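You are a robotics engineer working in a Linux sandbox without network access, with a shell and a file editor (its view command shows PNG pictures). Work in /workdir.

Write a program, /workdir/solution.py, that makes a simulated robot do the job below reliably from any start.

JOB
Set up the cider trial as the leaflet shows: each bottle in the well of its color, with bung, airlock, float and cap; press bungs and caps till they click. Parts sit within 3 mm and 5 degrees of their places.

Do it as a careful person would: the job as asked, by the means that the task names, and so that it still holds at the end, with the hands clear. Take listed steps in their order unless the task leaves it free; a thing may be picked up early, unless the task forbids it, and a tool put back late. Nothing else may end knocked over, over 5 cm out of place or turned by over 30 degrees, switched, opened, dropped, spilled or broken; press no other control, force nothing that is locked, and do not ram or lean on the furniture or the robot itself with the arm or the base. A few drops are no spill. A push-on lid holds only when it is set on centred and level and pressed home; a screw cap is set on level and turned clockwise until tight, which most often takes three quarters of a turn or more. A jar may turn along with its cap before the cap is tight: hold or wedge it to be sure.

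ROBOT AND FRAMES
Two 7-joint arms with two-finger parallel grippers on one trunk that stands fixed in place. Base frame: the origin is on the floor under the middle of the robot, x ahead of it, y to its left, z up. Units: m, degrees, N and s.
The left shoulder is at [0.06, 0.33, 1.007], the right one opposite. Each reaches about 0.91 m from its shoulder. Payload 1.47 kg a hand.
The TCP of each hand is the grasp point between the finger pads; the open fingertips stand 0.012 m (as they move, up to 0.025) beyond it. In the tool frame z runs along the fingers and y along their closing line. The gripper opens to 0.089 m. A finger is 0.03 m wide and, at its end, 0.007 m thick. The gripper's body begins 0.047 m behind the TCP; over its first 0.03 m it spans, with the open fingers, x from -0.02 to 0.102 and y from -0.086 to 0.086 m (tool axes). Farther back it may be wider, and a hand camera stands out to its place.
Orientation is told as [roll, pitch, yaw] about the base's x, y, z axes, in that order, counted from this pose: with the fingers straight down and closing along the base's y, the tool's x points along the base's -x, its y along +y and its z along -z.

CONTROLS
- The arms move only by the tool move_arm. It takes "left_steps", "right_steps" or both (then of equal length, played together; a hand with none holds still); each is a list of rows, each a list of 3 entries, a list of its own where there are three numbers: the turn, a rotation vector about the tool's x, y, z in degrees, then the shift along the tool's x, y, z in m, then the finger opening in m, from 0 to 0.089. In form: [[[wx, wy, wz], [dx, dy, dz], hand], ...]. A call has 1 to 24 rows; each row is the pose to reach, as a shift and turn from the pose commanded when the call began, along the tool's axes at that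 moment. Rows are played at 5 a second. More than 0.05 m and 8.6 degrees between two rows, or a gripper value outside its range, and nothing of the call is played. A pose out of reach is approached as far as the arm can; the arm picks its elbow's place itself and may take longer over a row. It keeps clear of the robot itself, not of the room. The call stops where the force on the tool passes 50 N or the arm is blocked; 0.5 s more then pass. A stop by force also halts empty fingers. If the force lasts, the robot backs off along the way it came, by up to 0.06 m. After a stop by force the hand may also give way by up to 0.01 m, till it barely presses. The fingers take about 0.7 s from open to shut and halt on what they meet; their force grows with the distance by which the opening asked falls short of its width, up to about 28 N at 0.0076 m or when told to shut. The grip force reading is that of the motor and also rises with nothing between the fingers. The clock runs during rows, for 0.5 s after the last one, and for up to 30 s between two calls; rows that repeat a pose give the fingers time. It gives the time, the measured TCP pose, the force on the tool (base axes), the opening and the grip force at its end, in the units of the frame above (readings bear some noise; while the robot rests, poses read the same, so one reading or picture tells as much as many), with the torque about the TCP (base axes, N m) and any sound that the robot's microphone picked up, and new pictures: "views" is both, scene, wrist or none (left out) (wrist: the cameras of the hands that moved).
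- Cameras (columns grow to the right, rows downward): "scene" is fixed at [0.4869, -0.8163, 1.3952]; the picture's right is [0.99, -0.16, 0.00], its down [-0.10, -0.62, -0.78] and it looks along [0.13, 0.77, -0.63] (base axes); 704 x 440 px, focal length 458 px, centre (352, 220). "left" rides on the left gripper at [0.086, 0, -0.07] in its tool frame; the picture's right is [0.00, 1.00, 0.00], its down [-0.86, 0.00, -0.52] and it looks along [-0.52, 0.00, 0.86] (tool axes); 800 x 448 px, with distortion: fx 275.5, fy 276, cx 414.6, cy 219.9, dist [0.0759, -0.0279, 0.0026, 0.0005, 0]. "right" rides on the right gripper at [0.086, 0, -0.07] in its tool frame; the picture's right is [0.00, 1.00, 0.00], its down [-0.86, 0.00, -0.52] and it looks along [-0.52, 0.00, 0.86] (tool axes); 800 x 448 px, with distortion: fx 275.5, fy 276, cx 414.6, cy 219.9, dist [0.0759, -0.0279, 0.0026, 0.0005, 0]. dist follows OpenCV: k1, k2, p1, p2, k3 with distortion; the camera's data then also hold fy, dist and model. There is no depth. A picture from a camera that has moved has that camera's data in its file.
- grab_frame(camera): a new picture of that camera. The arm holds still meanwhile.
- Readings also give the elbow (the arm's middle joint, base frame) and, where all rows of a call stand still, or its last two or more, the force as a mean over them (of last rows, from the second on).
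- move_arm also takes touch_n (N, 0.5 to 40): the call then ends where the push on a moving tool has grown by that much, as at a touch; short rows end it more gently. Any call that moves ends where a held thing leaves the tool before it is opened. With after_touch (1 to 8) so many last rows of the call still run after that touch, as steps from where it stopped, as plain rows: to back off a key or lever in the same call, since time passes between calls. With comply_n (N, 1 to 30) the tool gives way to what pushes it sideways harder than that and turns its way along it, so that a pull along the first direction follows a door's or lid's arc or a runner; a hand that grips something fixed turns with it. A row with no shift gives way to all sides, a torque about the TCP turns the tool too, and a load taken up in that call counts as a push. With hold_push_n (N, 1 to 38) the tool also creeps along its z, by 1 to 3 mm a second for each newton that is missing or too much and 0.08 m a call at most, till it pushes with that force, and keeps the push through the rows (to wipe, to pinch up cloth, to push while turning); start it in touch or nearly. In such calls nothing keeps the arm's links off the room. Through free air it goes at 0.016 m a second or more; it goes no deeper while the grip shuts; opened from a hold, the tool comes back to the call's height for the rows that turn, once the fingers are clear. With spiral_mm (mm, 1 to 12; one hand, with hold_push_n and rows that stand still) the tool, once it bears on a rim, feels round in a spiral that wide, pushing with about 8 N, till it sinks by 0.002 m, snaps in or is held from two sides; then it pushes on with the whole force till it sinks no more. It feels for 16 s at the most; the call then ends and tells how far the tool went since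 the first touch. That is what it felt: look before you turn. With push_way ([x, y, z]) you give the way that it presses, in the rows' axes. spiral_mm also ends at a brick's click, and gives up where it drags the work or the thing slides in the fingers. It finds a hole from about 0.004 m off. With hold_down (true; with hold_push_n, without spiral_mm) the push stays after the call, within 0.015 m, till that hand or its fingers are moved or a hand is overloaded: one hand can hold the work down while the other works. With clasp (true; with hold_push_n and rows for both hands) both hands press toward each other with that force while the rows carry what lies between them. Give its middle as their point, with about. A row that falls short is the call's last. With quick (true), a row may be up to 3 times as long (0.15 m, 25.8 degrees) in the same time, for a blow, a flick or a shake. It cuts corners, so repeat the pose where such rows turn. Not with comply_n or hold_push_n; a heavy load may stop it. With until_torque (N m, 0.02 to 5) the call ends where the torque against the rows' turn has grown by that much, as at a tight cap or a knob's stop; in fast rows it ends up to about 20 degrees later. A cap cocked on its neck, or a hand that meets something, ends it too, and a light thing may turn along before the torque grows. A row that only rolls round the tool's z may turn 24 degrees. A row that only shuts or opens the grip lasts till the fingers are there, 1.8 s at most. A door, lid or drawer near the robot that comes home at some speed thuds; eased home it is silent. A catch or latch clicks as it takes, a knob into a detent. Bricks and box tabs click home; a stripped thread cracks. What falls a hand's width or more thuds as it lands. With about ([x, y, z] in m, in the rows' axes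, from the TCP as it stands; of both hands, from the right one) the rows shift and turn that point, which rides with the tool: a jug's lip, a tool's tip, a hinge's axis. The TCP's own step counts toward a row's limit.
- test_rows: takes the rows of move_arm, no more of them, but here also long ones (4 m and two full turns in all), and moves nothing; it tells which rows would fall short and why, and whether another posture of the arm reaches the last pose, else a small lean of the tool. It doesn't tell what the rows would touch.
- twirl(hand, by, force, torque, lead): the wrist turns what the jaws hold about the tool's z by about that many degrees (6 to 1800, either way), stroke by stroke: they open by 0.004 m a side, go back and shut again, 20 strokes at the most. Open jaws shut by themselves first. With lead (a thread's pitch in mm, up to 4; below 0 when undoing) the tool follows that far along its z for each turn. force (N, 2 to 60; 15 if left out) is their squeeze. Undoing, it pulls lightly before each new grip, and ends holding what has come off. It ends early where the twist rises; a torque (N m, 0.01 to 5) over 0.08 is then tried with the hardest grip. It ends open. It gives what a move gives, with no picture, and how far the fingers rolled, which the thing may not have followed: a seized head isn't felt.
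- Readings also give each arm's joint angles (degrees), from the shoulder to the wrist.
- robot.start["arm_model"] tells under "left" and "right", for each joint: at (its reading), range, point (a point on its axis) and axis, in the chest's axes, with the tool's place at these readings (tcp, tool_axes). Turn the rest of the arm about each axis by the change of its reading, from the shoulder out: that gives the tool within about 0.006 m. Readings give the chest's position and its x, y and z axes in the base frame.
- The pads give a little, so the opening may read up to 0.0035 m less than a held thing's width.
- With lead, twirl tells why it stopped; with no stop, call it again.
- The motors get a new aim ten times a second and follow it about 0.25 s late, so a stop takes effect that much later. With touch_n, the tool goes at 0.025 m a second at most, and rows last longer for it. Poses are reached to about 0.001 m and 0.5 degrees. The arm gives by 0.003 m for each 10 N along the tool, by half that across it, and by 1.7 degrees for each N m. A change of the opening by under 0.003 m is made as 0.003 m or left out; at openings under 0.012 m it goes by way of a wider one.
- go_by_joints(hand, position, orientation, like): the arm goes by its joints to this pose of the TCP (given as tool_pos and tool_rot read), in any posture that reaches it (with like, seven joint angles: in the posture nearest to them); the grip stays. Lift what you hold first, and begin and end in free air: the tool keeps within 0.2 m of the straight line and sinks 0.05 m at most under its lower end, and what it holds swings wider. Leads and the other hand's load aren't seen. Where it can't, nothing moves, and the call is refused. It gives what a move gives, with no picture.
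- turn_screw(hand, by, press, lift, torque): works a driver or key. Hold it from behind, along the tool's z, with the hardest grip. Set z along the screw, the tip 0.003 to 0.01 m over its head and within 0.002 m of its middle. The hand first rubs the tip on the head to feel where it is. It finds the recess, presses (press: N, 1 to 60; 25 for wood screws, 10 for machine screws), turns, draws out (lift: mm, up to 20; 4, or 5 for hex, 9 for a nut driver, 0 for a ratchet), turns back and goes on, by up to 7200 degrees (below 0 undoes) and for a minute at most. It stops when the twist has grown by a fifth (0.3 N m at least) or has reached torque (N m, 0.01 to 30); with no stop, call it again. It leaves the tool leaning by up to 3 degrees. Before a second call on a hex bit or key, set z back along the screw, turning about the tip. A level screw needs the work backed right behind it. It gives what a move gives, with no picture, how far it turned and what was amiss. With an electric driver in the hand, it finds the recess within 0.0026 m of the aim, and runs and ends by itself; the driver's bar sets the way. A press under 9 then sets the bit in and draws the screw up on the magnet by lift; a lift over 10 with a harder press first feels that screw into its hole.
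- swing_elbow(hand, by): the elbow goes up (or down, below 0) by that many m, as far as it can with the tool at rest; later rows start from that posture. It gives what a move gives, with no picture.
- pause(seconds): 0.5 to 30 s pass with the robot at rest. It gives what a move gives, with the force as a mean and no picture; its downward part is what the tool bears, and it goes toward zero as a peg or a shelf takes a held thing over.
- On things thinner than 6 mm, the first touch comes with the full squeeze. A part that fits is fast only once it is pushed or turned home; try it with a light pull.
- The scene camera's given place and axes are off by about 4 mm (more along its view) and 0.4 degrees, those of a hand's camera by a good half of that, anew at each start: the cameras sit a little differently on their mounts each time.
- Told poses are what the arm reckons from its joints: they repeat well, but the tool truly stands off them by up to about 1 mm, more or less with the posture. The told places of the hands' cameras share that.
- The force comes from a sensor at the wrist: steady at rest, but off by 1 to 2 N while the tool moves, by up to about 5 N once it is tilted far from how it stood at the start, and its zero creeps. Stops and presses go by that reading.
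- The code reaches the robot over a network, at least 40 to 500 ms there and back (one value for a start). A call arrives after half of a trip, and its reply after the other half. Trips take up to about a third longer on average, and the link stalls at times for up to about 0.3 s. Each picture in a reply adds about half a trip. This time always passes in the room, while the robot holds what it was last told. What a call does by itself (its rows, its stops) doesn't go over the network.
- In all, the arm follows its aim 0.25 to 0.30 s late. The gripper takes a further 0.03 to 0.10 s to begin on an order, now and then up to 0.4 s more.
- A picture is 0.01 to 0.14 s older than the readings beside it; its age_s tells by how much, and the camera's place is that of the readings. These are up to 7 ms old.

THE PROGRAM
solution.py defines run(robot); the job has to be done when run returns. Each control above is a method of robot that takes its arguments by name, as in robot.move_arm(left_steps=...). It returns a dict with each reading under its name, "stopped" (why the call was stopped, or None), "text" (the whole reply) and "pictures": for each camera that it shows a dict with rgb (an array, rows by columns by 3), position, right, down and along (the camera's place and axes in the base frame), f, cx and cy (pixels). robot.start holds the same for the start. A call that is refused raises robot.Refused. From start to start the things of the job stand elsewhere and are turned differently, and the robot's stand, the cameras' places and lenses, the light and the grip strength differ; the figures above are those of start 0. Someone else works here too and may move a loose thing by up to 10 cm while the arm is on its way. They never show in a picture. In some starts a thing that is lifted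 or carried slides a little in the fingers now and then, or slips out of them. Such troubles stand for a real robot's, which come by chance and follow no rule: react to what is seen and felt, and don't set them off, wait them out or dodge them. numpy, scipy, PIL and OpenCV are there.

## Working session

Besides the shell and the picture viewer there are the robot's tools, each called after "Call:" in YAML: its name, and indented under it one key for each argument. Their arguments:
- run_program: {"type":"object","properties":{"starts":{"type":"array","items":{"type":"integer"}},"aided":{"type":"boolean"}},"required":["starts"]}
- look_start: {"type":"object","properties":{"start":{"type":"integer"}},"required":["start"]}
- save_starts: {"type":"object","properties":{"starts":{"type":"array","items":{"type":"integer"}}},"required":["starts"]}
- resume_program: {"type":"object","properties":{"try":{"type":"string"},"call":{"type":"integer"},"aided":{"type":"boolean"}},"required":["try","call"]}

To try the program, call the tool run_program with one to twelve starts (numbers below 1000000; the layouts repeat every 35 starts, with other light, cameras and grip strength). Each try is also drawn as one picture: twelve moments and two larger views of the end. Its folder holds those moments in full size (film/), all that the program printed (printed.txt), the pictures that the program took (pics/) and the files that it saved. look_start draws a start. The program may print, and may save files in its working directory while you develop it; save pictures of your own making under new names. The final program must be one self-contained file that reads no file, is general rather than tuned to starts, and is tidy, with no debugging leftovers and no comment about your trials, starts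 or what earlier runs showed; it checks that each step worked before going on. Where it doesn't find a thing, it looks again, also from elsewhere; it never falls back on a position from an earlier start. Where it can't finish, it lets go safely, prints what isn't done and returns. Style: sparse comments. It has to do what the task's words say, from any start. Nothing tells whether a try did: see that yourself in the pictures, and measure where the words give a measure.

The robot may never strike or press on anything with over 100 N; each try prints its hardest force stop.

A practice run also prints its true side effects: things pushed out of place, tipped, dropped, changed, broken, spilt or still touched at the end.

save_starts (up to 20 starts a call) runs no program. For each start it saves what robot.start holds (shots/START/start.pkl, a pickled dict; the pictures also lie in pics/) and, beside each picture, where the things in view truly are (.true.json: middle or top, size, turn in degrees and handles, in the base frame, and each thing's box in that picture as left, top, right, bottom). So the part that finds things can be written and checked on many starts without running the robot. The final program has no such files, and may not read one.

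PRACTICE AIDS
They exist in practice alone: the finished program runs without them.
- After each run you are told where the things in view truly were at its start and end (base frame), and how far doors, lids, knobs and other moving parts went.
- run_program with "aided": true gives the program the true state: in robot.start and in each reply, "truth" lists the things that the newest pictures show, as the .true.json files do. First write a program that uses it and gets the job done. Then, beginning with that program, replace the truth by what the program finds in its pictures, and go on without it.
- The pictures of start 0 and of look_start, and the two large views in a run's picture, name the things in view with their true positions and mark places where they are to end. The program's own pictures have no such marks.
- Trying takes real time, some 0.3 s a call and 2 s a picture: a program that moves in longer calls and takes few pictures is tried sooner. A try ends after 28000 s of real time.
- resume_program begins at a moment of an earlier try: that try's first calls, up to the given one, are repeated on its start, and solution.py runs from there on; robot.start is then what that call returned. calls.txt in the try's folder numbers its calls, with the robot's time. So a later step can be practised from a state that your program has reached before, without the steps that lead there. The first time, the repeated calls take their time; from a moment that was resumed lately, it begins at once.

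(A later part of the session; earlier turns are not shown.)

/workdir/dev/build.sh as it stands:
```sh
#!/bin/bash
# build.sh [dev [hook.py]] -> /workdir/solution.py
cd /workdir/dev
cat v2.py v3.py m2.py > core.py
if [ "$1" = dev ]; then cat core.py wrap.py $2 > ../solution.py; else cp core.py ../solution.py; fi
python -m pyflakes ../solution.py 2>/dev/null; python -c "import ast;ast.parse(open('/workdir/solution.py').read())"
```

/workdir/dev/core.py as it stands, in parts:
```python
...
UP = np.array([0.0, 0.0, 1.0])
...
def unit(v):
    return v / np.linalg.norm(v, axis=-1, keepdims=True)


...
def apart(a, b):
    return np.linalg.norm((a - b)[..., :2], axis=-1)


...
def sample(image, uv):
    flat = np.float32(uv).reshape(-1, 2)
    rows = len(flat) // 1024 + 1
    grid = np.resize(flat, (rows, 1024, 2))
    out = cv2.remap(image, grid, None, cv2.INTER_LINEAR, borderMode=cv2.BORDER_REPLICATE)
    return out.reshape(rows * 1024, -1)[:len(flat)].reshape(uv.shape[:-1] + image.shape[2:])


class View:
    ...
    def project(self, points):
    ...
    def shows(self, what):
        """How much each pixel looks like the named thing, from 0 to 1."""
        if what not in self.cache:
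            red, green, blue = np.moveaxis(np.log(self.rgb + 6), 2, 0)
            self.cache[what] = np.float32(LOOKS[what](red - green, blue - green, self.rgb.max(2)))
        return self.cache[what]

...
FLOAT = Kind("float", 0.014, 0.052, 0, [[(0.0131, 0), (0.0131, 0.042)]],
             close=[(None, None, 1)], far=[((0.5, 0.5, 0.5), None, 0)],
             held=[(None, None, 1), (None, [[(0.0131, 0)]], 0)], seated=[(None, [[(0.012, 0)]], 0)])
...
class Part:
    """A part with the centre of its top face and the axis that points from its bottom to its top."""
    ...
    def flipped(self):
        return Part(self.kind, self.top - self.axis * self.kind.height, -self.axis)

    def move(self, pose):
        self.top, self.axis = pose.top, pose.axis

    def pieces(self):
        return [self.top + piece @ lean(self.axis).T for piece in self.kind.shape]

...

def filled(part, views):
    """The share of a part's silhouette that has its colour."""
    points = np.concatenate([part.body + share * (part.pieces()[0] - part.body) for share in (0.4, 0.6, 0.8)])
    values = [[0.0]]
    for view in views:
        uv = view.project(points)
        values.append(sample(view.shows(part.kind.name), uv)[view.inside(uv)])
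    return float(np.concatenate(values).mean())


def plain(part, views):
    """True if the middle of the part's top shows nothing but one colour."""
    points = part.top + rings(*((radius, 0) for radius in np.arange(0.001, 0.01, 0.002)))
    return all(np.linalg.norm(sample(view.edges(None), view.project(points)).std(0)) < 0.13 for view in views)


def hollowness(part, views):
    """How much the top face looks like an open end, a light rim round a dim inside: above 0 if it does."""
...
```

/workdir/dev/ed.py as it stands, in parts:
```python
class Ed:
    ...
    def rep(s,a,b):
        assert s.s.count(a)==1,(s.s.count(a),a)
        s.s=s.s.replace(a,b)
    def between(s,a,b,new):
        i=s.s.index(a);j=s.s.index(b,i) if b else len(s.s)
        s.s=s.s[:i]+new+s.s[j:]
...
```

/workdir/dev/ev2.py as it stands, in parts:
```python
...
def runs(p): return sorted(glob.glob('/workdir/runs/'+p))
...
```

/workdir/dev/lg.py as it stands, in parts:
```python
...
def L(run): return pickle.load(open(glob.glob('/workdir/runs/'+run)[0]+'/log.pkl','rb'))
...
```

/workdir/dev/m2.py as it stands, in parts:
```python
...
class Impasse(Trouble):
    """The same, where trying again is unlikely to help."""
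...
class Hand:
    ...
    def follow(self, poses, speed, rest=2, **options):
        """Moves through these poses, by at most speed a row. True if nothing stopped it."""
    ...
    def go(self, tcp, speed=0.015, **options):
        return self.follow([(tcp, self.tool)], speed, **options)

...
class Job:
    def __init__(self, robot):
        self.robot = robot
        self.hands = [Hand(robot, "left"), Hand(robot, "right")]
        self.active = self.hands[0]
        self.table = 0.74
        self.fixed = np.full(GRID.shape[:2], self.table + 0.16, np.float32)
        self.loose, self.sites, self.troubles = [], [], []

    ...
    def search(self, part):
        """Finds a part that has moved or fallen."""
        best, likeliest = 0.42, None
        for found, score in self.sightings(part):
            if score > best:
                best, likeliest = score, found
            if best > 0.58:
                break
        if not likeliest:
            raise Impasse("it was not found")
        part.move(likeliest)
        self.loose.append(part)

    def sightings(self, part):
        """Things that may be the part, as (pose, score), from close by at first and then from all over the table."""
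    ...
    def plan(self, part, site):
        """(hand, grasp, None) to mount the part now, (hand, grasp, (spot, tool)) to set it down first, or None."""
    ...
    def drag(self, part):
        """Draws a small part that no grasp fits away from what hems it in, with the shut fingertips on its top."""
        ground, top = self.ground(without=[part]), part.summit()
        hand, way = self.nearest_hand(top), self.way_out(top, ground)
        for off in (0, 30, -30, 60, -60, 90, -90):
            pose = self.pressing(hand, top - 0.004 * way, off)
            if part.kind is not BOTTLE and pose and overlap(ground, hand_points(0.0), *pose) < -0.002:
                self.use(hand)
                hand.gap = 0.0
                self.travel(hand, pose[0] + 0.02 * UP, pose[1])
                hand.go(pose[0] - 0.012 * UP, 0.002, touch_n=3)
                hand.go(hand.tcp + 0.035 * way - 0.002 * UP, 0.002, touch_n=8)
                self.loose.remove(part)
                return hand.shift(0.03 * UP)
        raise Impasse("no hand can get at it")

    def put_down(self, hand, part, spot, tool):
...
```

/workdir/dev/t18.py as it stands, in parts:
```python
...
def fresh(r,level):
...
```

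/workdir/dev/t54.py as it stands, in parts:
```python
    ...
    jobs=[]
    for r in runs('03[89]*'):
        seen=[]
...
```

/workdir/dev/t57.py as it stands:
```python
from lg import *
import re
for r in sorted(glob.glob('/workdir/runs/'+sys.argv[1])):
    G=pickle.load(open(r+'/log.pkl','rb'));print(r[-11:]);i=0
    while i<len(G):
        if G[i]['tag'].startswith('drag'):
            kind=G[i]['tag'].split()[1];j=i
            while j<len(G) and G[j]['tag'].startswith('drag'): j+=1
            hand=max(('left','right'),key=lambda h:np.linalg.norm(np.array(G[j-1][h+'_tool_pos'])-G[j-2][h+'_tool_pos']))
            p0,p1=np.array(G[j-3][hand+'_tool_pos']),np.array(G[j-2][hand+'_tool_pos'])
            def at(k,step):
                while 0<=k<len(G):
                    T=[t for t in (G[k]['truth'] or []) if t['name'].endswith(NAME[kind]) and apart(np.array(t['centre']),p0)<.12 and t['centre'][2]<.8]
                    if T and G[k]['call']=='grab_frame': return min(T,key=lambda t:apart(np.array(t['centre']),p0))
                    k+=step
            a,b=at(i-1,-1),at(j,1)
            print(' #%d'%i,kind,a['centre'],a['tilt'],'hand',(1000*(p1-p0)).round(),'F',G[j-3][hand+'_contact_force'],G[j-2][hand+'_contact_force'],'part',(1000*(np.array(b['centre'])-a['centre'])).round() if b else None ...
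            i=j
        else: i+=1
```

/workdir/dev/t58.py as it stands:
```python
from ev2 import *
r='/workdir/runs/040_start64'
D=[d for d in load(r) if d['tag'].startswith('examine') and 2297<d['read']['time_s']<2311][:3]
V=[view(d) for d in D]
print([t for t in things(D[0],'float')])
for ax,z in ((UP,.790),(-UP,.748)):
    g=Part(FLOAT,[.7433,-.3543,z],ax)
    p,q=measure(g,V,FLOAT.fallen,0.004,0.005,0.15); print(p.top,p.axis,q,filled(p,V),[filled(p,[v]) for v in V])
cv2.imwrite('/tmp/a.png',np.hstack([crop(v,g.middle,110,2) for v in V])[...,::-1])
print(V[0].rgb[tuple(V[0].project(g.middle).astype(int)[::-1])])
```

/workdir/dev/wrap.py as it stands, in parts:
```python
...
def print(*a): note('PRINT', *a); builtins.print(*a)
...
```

View /tmp/a.png

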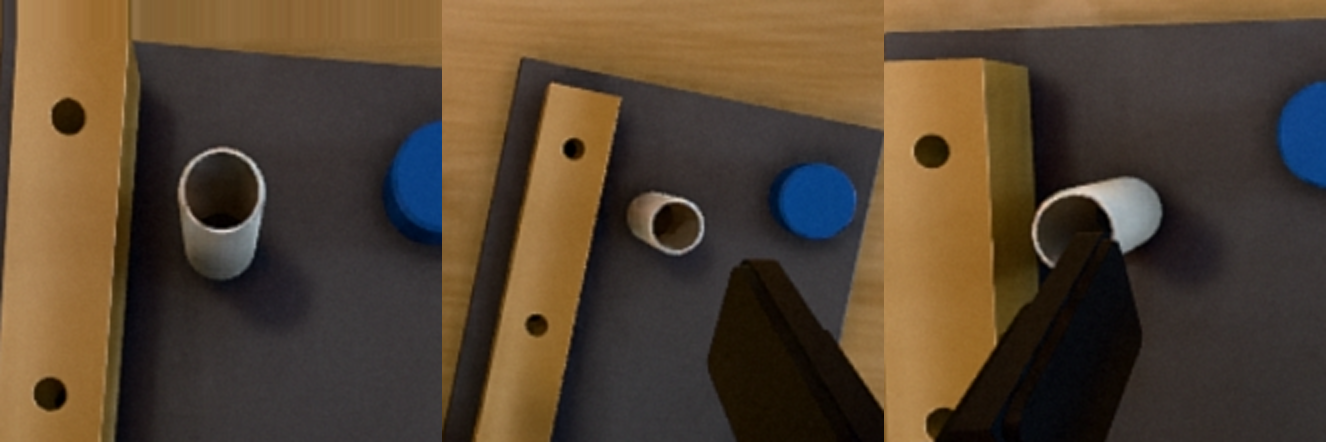

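```bash
cd /workdir/dev; python - <<'E'
from ed import Ed
with Ed('v3.py') as e:
    e.between('def filled(part, views):','def plain(','''def filled(part, views):
    """The share of a part's silhouette that has its colour; for a float, which may be dark inside, or of its wall."""
    inside = np.concatenate([part.body + share * (part.pieces()[0] - part.body) for share in (0.4, 0.6, 0.8)])
    line = np.linspace(part.top, 2 * part.body - part.top, 12)[2:-2]
    values = [[0.0], [0.0]]
    for view in views:
        wall = line + part.kind.width / 2 * unit(np.cross(part.axis, np.cross(view.eye - part.body, part.axis)))
        for found, points in zip(values, (inside, wall if part.kind is FLOAT else inside)):
            uv = view.project(points)
            found.extend(sample(view.shows(part.kind.name), uv)[view.inside(uv)])
    return float(max(map(np.mean, values)))


''')
with Ed('m2.py') as e:
    e.rep('''                hand.go(hand.tcp + 0.035 * way - 0.002 * UP, 0.002, touch_n=8)
''','''                stroke = [(hand.tcp - 0.004 * UP + far * way, hand.tool) for far in (0, 0.035)]
                hand.follow(stroke, 0.002, touch_n=12)
''')
E
cat v2.py v3.py m2.py > core.py; python t58.py | tail -3; cat t16.py | head -30; cat > t59.py <<'E'
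from t18 import *
r=runs('040_start63')[0]
J=fresh(r,3);part=[p for p in J.loose if p.kind is FLOAT][0]
J.loose=[p for p in J.loose if p.kind is not FLOAT]+[part]
part.move(Part(FLOAT,[0.7252,-0.1708,0.7535],unit(np.array([.26,.96,0]))))
p=J.plan(part,J.sites[0]);print(p and (p[0].name,vars(p[1])))
E
python t59.py
```

```text
[ 0.743 -0.354  0.789] [ 0.001 -0.008  1.   ] 0.9698795080184937 0.3610090216083336 [0.1793082341302837, 0.15727705275262877, 0.8487879368993971]
[ 0.743 -0.354  0.747] [-0.     0.008 -1.   ] 0.9759036302566528 0.3609845789356041 [0.17906586045945533, 0.15690695061681462, 0.8487200405862596]
[6.758 1.443 0.868]
from ev2 import *
import core
class R: start={'chest position':[0,0,1.007],**{h+k:v for h in('left','right') for k,v in(('_tool_pos',[.5,0,1]),('_tool_rot',[0,0,0]))}}
def job(r):
    D=load(r);V=[view(d) for d in D if d['tag'].startswith(('over','survey'))];J=Job(R);ok=J.take_stock(V);J.map_table(V);return J,D,ok
if __name__=='__main__':
  O=[]
  for r in runs('021*')+runs('018*')[:10]:
    J,D,ok=job(r);g=J.ground();im=cv2.applyColorMap(np.uint8(np.clip(np.sqrt(np.maximum(g-J.table,0)/.3)*255,0,255)),cv2.COLORMAP_TURBO)[:,:,::-1].copy()
    im[J.floors[0]&(g<J.table+.002)]=(200,200,200)
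    J.loose=[p for p in J.loose if p.kind not in(BOTTLE,)]
    for s in J.free_spots(None): cv2.circle(im,tuple(int(c) for c in cells(s)[::-1]),3,(255,0,0),-1)
    O.append(im[::-1,::-1]);print(ok,end=' ')
  sheet('/workdir/pics/a.png',O,3)
('right', {'azimuth': np.float64(344.8459319496874), 'tilt': 0, 'spare': 0.022, 'shift': 0.012, 'roll': 0, 'width': 0.042, 'tool': array([[ 0.965, -0.261,  0.   ],
       [-0.261, -0.965,  0.   ],
       [ 0.   ,  0.   , -1.   ]]), 'gap': 0.064, 'tcp': array([ 0.736, -0.195,  0.767])})
```

```bash
cd /workdir/dev; python - <<'E'
from ed import Ed
with Ed('v3.py') as e:
    e.between('def filled(part, views):','def plain(','''def filled(part, views):
    """The share of a part's silhouette that has its colour. The best view weighs most, as a hollow end is dark."""
    points = np.concatenate([part.body + share * (part.pieces()[0] - part.body) for share in (0.4, 0.6, 0.8)])
    values = []
    for view in views:
        uv = view.project(points)
        values.append(np.r_[0, sample(view.shows(part.kind.name), uv)[view.inside(uv)]])
    return float(np.concatenate(values).mean() + max(seen.sum() for seen in values) / len(points)) / 2


''')
with Ed('m2.py') as e:
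    e.rep('''        """Finds a part that has moved or fallen."""
        best, likeliest = 0.42, None
        for found, score in self.sightings(part):
''','''        """Finds a part that has moved or fallen. What led nowhere before counts for less."""
        best, likeliest = 0.42, None
        for found, score in self.sightings(part):
            score -= 0.2 * any(apart(found.body, place) < 0.03 for place in self.dead_ends)
''')
    e.rep("self.loose, self.sites, self.troubles = [], [], []","self.loose, self.sites, self.troubles, self.dead_ends = [], [], [], []")
    e.rep('''        raise Impasse("no hand can get at it")
''','''        self.dead_ends.append(part.body)
        raise Impasse("no hand can get at it")
''')
E
cat v2.py v3.py m2.py > core.py; awk 'length>120' core.py; python t58.py | tail -3; sed -i "s/runs('03\[89\]\*')/runs(sys.argv[1])/" t54.py; timeout 560 python t54.py '040_start6[34]'
```

```text
[ 0.743 -0.354  0.789] [ 0.001 -0.008  1.   ] 0.9698795080184937 0.3011641502380371 [0.17961953580379486, 0.15755011141300201, 0.4722900986671448]
[ 0.743 -0.354  0.747] [-0.     0.008 -1.   ] 0.9759036302566528 0.30019068717956543 [0.1793767511844635, 0.1571793556213379, 0.4721047282218933]
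[6.758 1.443 0.868]
38
ok ok ok ok ok ok ok ok ok ok ok 040_start64 airlock none | 0.07 17s tilt 87 | 0.15 23s tilt 87
040_start64 airlock none | 0.06 19s tilt 116 | 0.12 22s tilt 92
none0.51 ok ok ok 040_start64 float   none | 0.10 8s tilt 98 | 0.20 8s tilt 94
040_start64 float   none | 0.32 8s tilt 100 | 0.38 9s tilt 78
040_start64 float   none | 0.04 8s tilt 105 | 0.11 9s tilt 102
ok ok ok none0.55 none0.01 none0.00 none0.00 none0.00 none0.00 040_start64 float   none | 0.01 8s tilt 74 | 0.05 9s tilt 74
040_start64 float   none | 0.08 8s tilt 108 | 0.16 9s tilt 108
none0.00 none0.00 none0.00 040_start64 float   none | 0.01 8s tilt 94 | 0.18 8s tilt 83
none0.45 040_start64 float   [0.743, -0.354, 0.769] 180 | 0.36 8s tilt 0 err 0.8 | 0.44 8s tilt 0 err 0.8
none0.49 
```

```bash
cd /workdir/dev; python - <<'E'
from ed import Ed
with Ed('v3.py') as e:
    e.between('def filled(part, views):','def plain(','''def filled(part, views):
    """The share of a part's silhouette that has its colour, with an allowance for the dark inside of a float."""
    points = np.concatenate([part.body + share * (part.pieces()[0] - part.body) for share in (0.4, 0.6, 0.8)])
    values = [[0.0]]
    for view in views:
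        uv = view.project(points)
        values.append(sample(view.shows(part.kind.name), uv)[view.inside(uv)])
    dark = part.kind is FLOAT and max(hollowness(end, views) for end in (part, part.flipped())) > 0.4
    return float(np.concatenate(values).mean()) + 0.3 * dark


''')
E
cat v2.py v3.py m2.py > core.py; awk 'length>120' core.py; echo 'print(hollowness(p,V),hollowness(p.flipped(),V))' >> t58.py; python t58.py | tail -4;  timeout 560 python t54.py '040_start64'
```

```text
[ 0.743 -0.354  0.789] [ 0.001 -0.008  1.   ] 0.9698795080184937 0.5643411942498678 [np.float64(0.4793082341302837), np.float64(0.45727705275262875), np.float64(0.9058777158570863)]
[ 0.743 -0.354  0.747] [-0.     0.008 -1.   ] 0.9759036302566528 0.5638788321271329 [np.float64(0.4790658604594553), np.float64(0.45690695061681463), np.float64(0.9069917377782986)]
[6.758 1.443 0.868]
0.0 1.2732285
28
ok none0.07 none0.06 none0.50 ok ok ok 040_start64 float   none | 0.10 8s tilt 98 | 0.13 8s tilt 90
none0.33 none0.04 ok ok ok none0.54 none0.01 none0.00 none0.00 none0.00 none0.00 none0.01 none0.08 none0.00 none0.00 none0.00 040_start64 float   none | 0.01 7s tilt 94 | 0.13 9s tilt 83
none0.47 040_start64 float   [0.743, -0.354, 0.769] 180 | 0.36 8s tilt 0 err 0.8 | 0.98 8s tilt 0 err 0.8
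none0.49 
```

```bash
cd /workdir/dev; sed -i '/^AWKWARD\[:\]/d' hook_drag.py; ./build.sh dev hook_drag.py; tail -15 ../solution.py
```

```text
        except Trouble as e:
            note('   HOOK', e); s.loose = [p for p in s.loose if p is not part]; s.recover(part)
    return _mount(s, part, site)
Job.mount = mount
print = lambda *a: note('PRINT', *a)
FORCE = [False]
_awk = awkward
def awkward(s, part, site):
    _awk(s, part, site); FORCE[0] = part not in s.loose
_plan = Job.plan
def plan(s, part, site):
    if FORCE[0]:
        FORCE[0] = False; note('   FORCED drag'); return None
    return _plan(s, part, site)
Job.plan = plan
```

Call:
run_program:
  starts: [63,64,65,67]
  aided: true

```text
start 63: the program ran to its end; ended at 2854 s after 1208 calls; force stops 0; side effects: trial lock0 on the floor; picture: runs/041_start63/film.png
truly, at the start (base frame, m): soapstone block middle [0.684, -0.078, 0.757], turned -107.0 degrees; red label bottle middle [0.68, 0.333, 0.815], turned -85.0 degrees; airlock middle [0.595, -0.28, 0.789], turned -90.0 degrees; airlock float middle [0.595, -0.345, 0.769], turned -90.0 degrees; yellow label bottle middle [0.769, 0.341, 0.815], turned -85.0 degrees; airlock middle [0.685, -0.28, 0.789], turned -90.0 degrees; airlock float middle [0.685, -0.345, 0.769], turned -90.0 degrees; green label bottle middle [0.59, 0.325, 0.815], turned -85.0 degrees; airlock middle [0.775, -0.28, 0.789], turned -90.0 degrees; airlock float middle [0.775, -0.345, 0.769], turned -90.0 degrees; rubber bung middle [0.599, 0.23, 0.762], turned -85.0 degrees; dust cap middle [0.595, -0.411, 0.754], turned -90.0 degrees; rubber bung middle [0.689, 0.238, 0.762], turned -85.0 degrees; dust cap middle [0.685, -0.411, 0.754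], turned -90.0 degrees; rubber bung middle [0.778, 0.247, 0.762], turned -85.0 degrees; dust cap middle [0.775, -0.411, 0.754], turned -90.0 degrees
truly, at the end (base frame, m): soapstone block middle [0.684, -0.078, 0.757], turned -107.0 degrees; red label bottle middle [0.71, 0.002, 0.816], turned -111.0 degrees; airlock float middle [0.602, -0.466, 0.753], turned -179.0 degrees; yellow label bottle middle [0.685, -0.079, 0.816], turned -110.0 degrees; airlock middle [0.684, -0.079, 0.912], turned -73.0 degrees; airlock float middle [0.685, -0.078, 0.92], turned -57.0 degrees; green label bottle middle [0.658, -0.16, 0.816], turned -123.0 degrees; airlock middle [0.658, -0.16, 0.911], turned -129.0 degrees; airlock float middle [0.658, -0.159, 0.92], turned -75.0 degrees; rubber bung middle [0.658, -0.16, 0.882], turned -114.0 degrees; dust cap middle [0.583, -0.418, 0.754], turned -98.0 degrees; rubber bung middle [0.685, -0.079, 0.882], turned -108.0 degrees; dust cap middle [0.684, -0.079, 0.949], turned -61.0 degrees; rubber bung middle [0.71, 0.002, 0.882], turned -103.0 degrees; dust cap middle [0.658, -0.16, 0.949], turned 50.0 degrees; airlock board middle [0.685, -0.345, 0.757], turned -90.0 degrees

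start 64: the program ran to its end; ended at 1658 s after 691 calls; force stops 0; side effects: none; picture: runs/041_start64/film.png
truly, at the start (base frame, m): soapstone block middle [0.73, -0.072, 0.757], turned -101.0 degrees; red label bottle middle [0.7, 0.355, 0.815], turned -94.0 degrees; airlock middle [0.597, -0.284, 0.789], turned -97.0 degrees; airlock float middle [0.59, -0.349, 0.769], turned -97.0 degrees; yellow label bottle middle [0.79, 0.349, 0.815], turned -94.0 degrees; airlock middle [0.687, -0.295, 0.789], turned -97.0 degrees; airlock float middle [0.679, -0.359, 0.769], turned -97.0 degrees; green label bottle middle [0.61, 0.362, 0.815], turned -94.0 degrees; airlock middle [0.776, -0.305, 0.789], turned -97.0 degrees; airlock float middle [0.769, -0.37, 0.769], turned -97.0 degrees; rubber bung middle [0.603, 0.267, 0.762], turned -94.0 degrees; dust cap middle [0.582, -0.414, 0.754], turned -97.0 degrees; rubber bung middle [0.693, 0.261, 0.762], turned -94.0 degrees; dust cap middle [0.671, -0.425, 0.754], turned -97.0 degrees; rubber bung middle [0.783, 0.254, 0.762], turned -94.0 degrees; dust cap middle [0.761, -0.436, 0.754], turned -97.0 degrees
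truly, at the end (base frame, m): soapstone block middle [0.73, -0.072, 0.757], turned -101.0 degrees; red label bottle middle [0.747, 0.011, 0.816], turned -122.0 degrees; airlock middle [0.746, 0.011, 0.911], turned 49.0 degrees; airlock float middle [0.747, 0.013, 0.92], turned 9.0 degrees; yellow label bottle middle [0.73, -0.071, 0.816], turned -127.0 degrees; airlock middle [0.73, -0.071, 0.912], turned -80.0 degrees; airlock float middle [0.729, -0.07, 0.92], turned -44.0 degrees; green label bottle middle [0.714, -0.155, 0.816], turned -135.0 degrees; airlock middle [0.714, -0.155, 0.911], turned -84.0 degrees; airlock float middle [0.714, -0.154, 0.92], turned -83.0 degrees; rubber bung middle [0.714, -0.155, 0.882], turned -124.0 degrees; dust cap middle [0.746, 0.011, 0.949], turned -55.0 degrees; rubber bung middle [0.73, -0.071, 0.882], turned -119.0 degrees; dust cap middle [0.729, -0.07, 0.949], turned -69.0 degrees; rubber bung middle [0.747, 0.011, 0.882], turned -113.0 degrees; dust cap middle [0.714, -0.155, 0.949], turned -73.0 degrees

start 65: the program ran to its end; ended at 1273 s after 624 calls; force stops 0; side effects: none; picture: runs/041_start65/film.png
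truly, at the start (base frame, m): soapstone block middle [0.745, -0.038, 0.757], turned -110.0 degrees; red label bottle middle [0.656, 0.356, 0.815], turned -87.0 degrees; airlock middle [0.595, -0.28, 0.789], turned -90.0 degrees; airlock float middle [0.595, -0.345, 0.769], turned -90.0 degrees; yellow label bottle middle [0.746, 0.361, 0.815], turned -87.0 degrees; airlock middle [0.685, -0.28, 0.789], turned -90.0 degrees; airlock float middle [0.685, -0.345, 0.769], turned -90.0 degrees; green label bottle middle [0.566, 0.352, 0.815], turned -87.0 degrees; airlock middle [0.775, -0.28, 0.789], turned -90.0 degrees; airlock float middle [0.775, -0.345, 0.769], turned -90.0 degrees; rubber bung middle [0.571, 0.257, 0.762], turned -87.0 degrees; dust cap middle [0.595, -0.411, 0.754], turned -90.0 degrees; rubber bung middle [0.661, 0.261, 0.762], turned -87.0 degrees; dust cap middle [0.685, -0.411, 0.754], turned -90.0 degrees; rubber bung middle [0.751, 0.266, 0.762], turned -87.0 degrees; dust cap middle [0.775, -0.411, 0.754], turned -90.0 degrees
truly, at the end (base frame, m): soapstone block middle [0.745, -0.038, 0.757], turned -110.0 degrees; red label bottle middle [0.774, 0.041, 0.816], turned -112.0 degrees; airlock middle [0.774, 0.041, 0.911], turned -68.0 degrees; airlock float middle [0.775, 0.041, 0.92], turned -60.0 degrees; yellow label bottle middle [0.745, -0.038, 0.816], turned -117.0 degrees; airlock middle [0.745, -0.038, 0.911], turned 62.0 degrees; airlock float middle [0.744, -0.038, 0.92], turned -66.0 degrees; green label bottle middle [0.715, -0.118, 0.816], turned -124.0 degrees; airlock middle [0.715, -0.117, 0.911], turned -169.0 degrees; airlock float middle [0.715, -0.119, 0.92], turned 127.0 degrees; rubber bung middle [0.715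, -0.118, 0.882], turned -111.0 degrees; dust cap middle [0.774, 0.041, 0.949], turned -174.0 degrees; rubber bung middle [0.745, -0.038, 0.882], turned -108.0 degrees; dust cap middle [0.745, -0.038, 0.949], turned -59.0 degrees; rubber bung middle [0.774, 0.041, 0.882], turned -101.0 degrees; dust cap middle [0.715, -0.117, 0.949], turned -112.0 degrees

start 67: the program ran to its end; ended at 4370 s after 1981 calls; force stops 0; side effects: trial float0 on the floor; picture: runs/041_start67/film.png
truly, at the start (base frame, m): soapstone block middle [0.714, -0.046, 0.757], turned -78.0 degrees; red label bottle middle [0.705, 0.353, 0.815], turned -102.0 degrees; airlock middle [0.588, -0.281, 0.789], turned -92.0 degrees; airlock float middle [0.585, -0.346, 0.769], turned -92.0 degrees; yellow label bottle middle [0.793, 0.334, 0.815], turned -102.0 degrees; airlock middle [0.678, -0.285, 0.789], turned -92.0 degrees; airlock float middle [0.675, -0.35, 0.769], turned -92.0 degrees; green label bottle middle [0.617, 0.372, 0.815], turned -102.0 degrees; airlock middle [0.768, -0.289, 0.789], turned -92.0 degrees; airlock float middle [0.765, -0.354, 0.769], turned -92.0 degrees; rubber bung middle [0.597, 0.279, 0.762], turned -102.0 degrees; dust cap middle [0.583, -0.412, 0.754], turned -92.0 degrees; rubber bung middle [0.685, 0.26, 0.762], turned -102.0 degrees; dust cap middle [0.673, -0.416, 0.754], turned -92.0 degrees; rubber bung middle [0.773, 0.241, 0.762], turned -102.0 degrees; dust cap middle [0.763, -0.419, 0.754], turned -92.0 degrees
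truly, at the end (base frame, m): soapstone block middle [0.714, -0.046, 0.757], turned -78.0 degrees; red label bottle middle [0.697, 0.037, 0.816], turned -131.0 degrees; airlock middle [0.697, 0.037, 0.911], turned -68.0 degrees; airlock float middle [0.243, -0.117, 0.013], turned -143.0 degrees; yellow label bottle middle [0.715, -0.046, 0.816], turned -132.0 degrees; airlock middle [0.715, -0.046, 0.911], turned -13.0 degrees; airlock float middle [0.716, -0.044, 0.92], turned -63.0 degrees; green label bottle middle [0.731, -0.13, 0.816], turned -142.0 degrees; airlock middle [0.731, -0.13, 0.911], turned -50.0 degrees; airlock float middle [0.732, -0.131, 0.92], turned 44.0 degrees; rubber bung middle [0.731, -0.13, 0.882], turned -132.0 degrees; dust cap middle [0.715, -0.046, 0.949], turned -59.0 degrees; rubber bung middle [0.715, -0.046, 0.882], turned -126.0 degrees; dust cap middle [0.731, -0.13, 0.949], turned -146.0 degrees; rubber bung middle [0.697, 0.037, 0.882], turned -121.0 degrees; dust cap middle [0.763, -0.42, 0.754], turned -92.0 degrees
```

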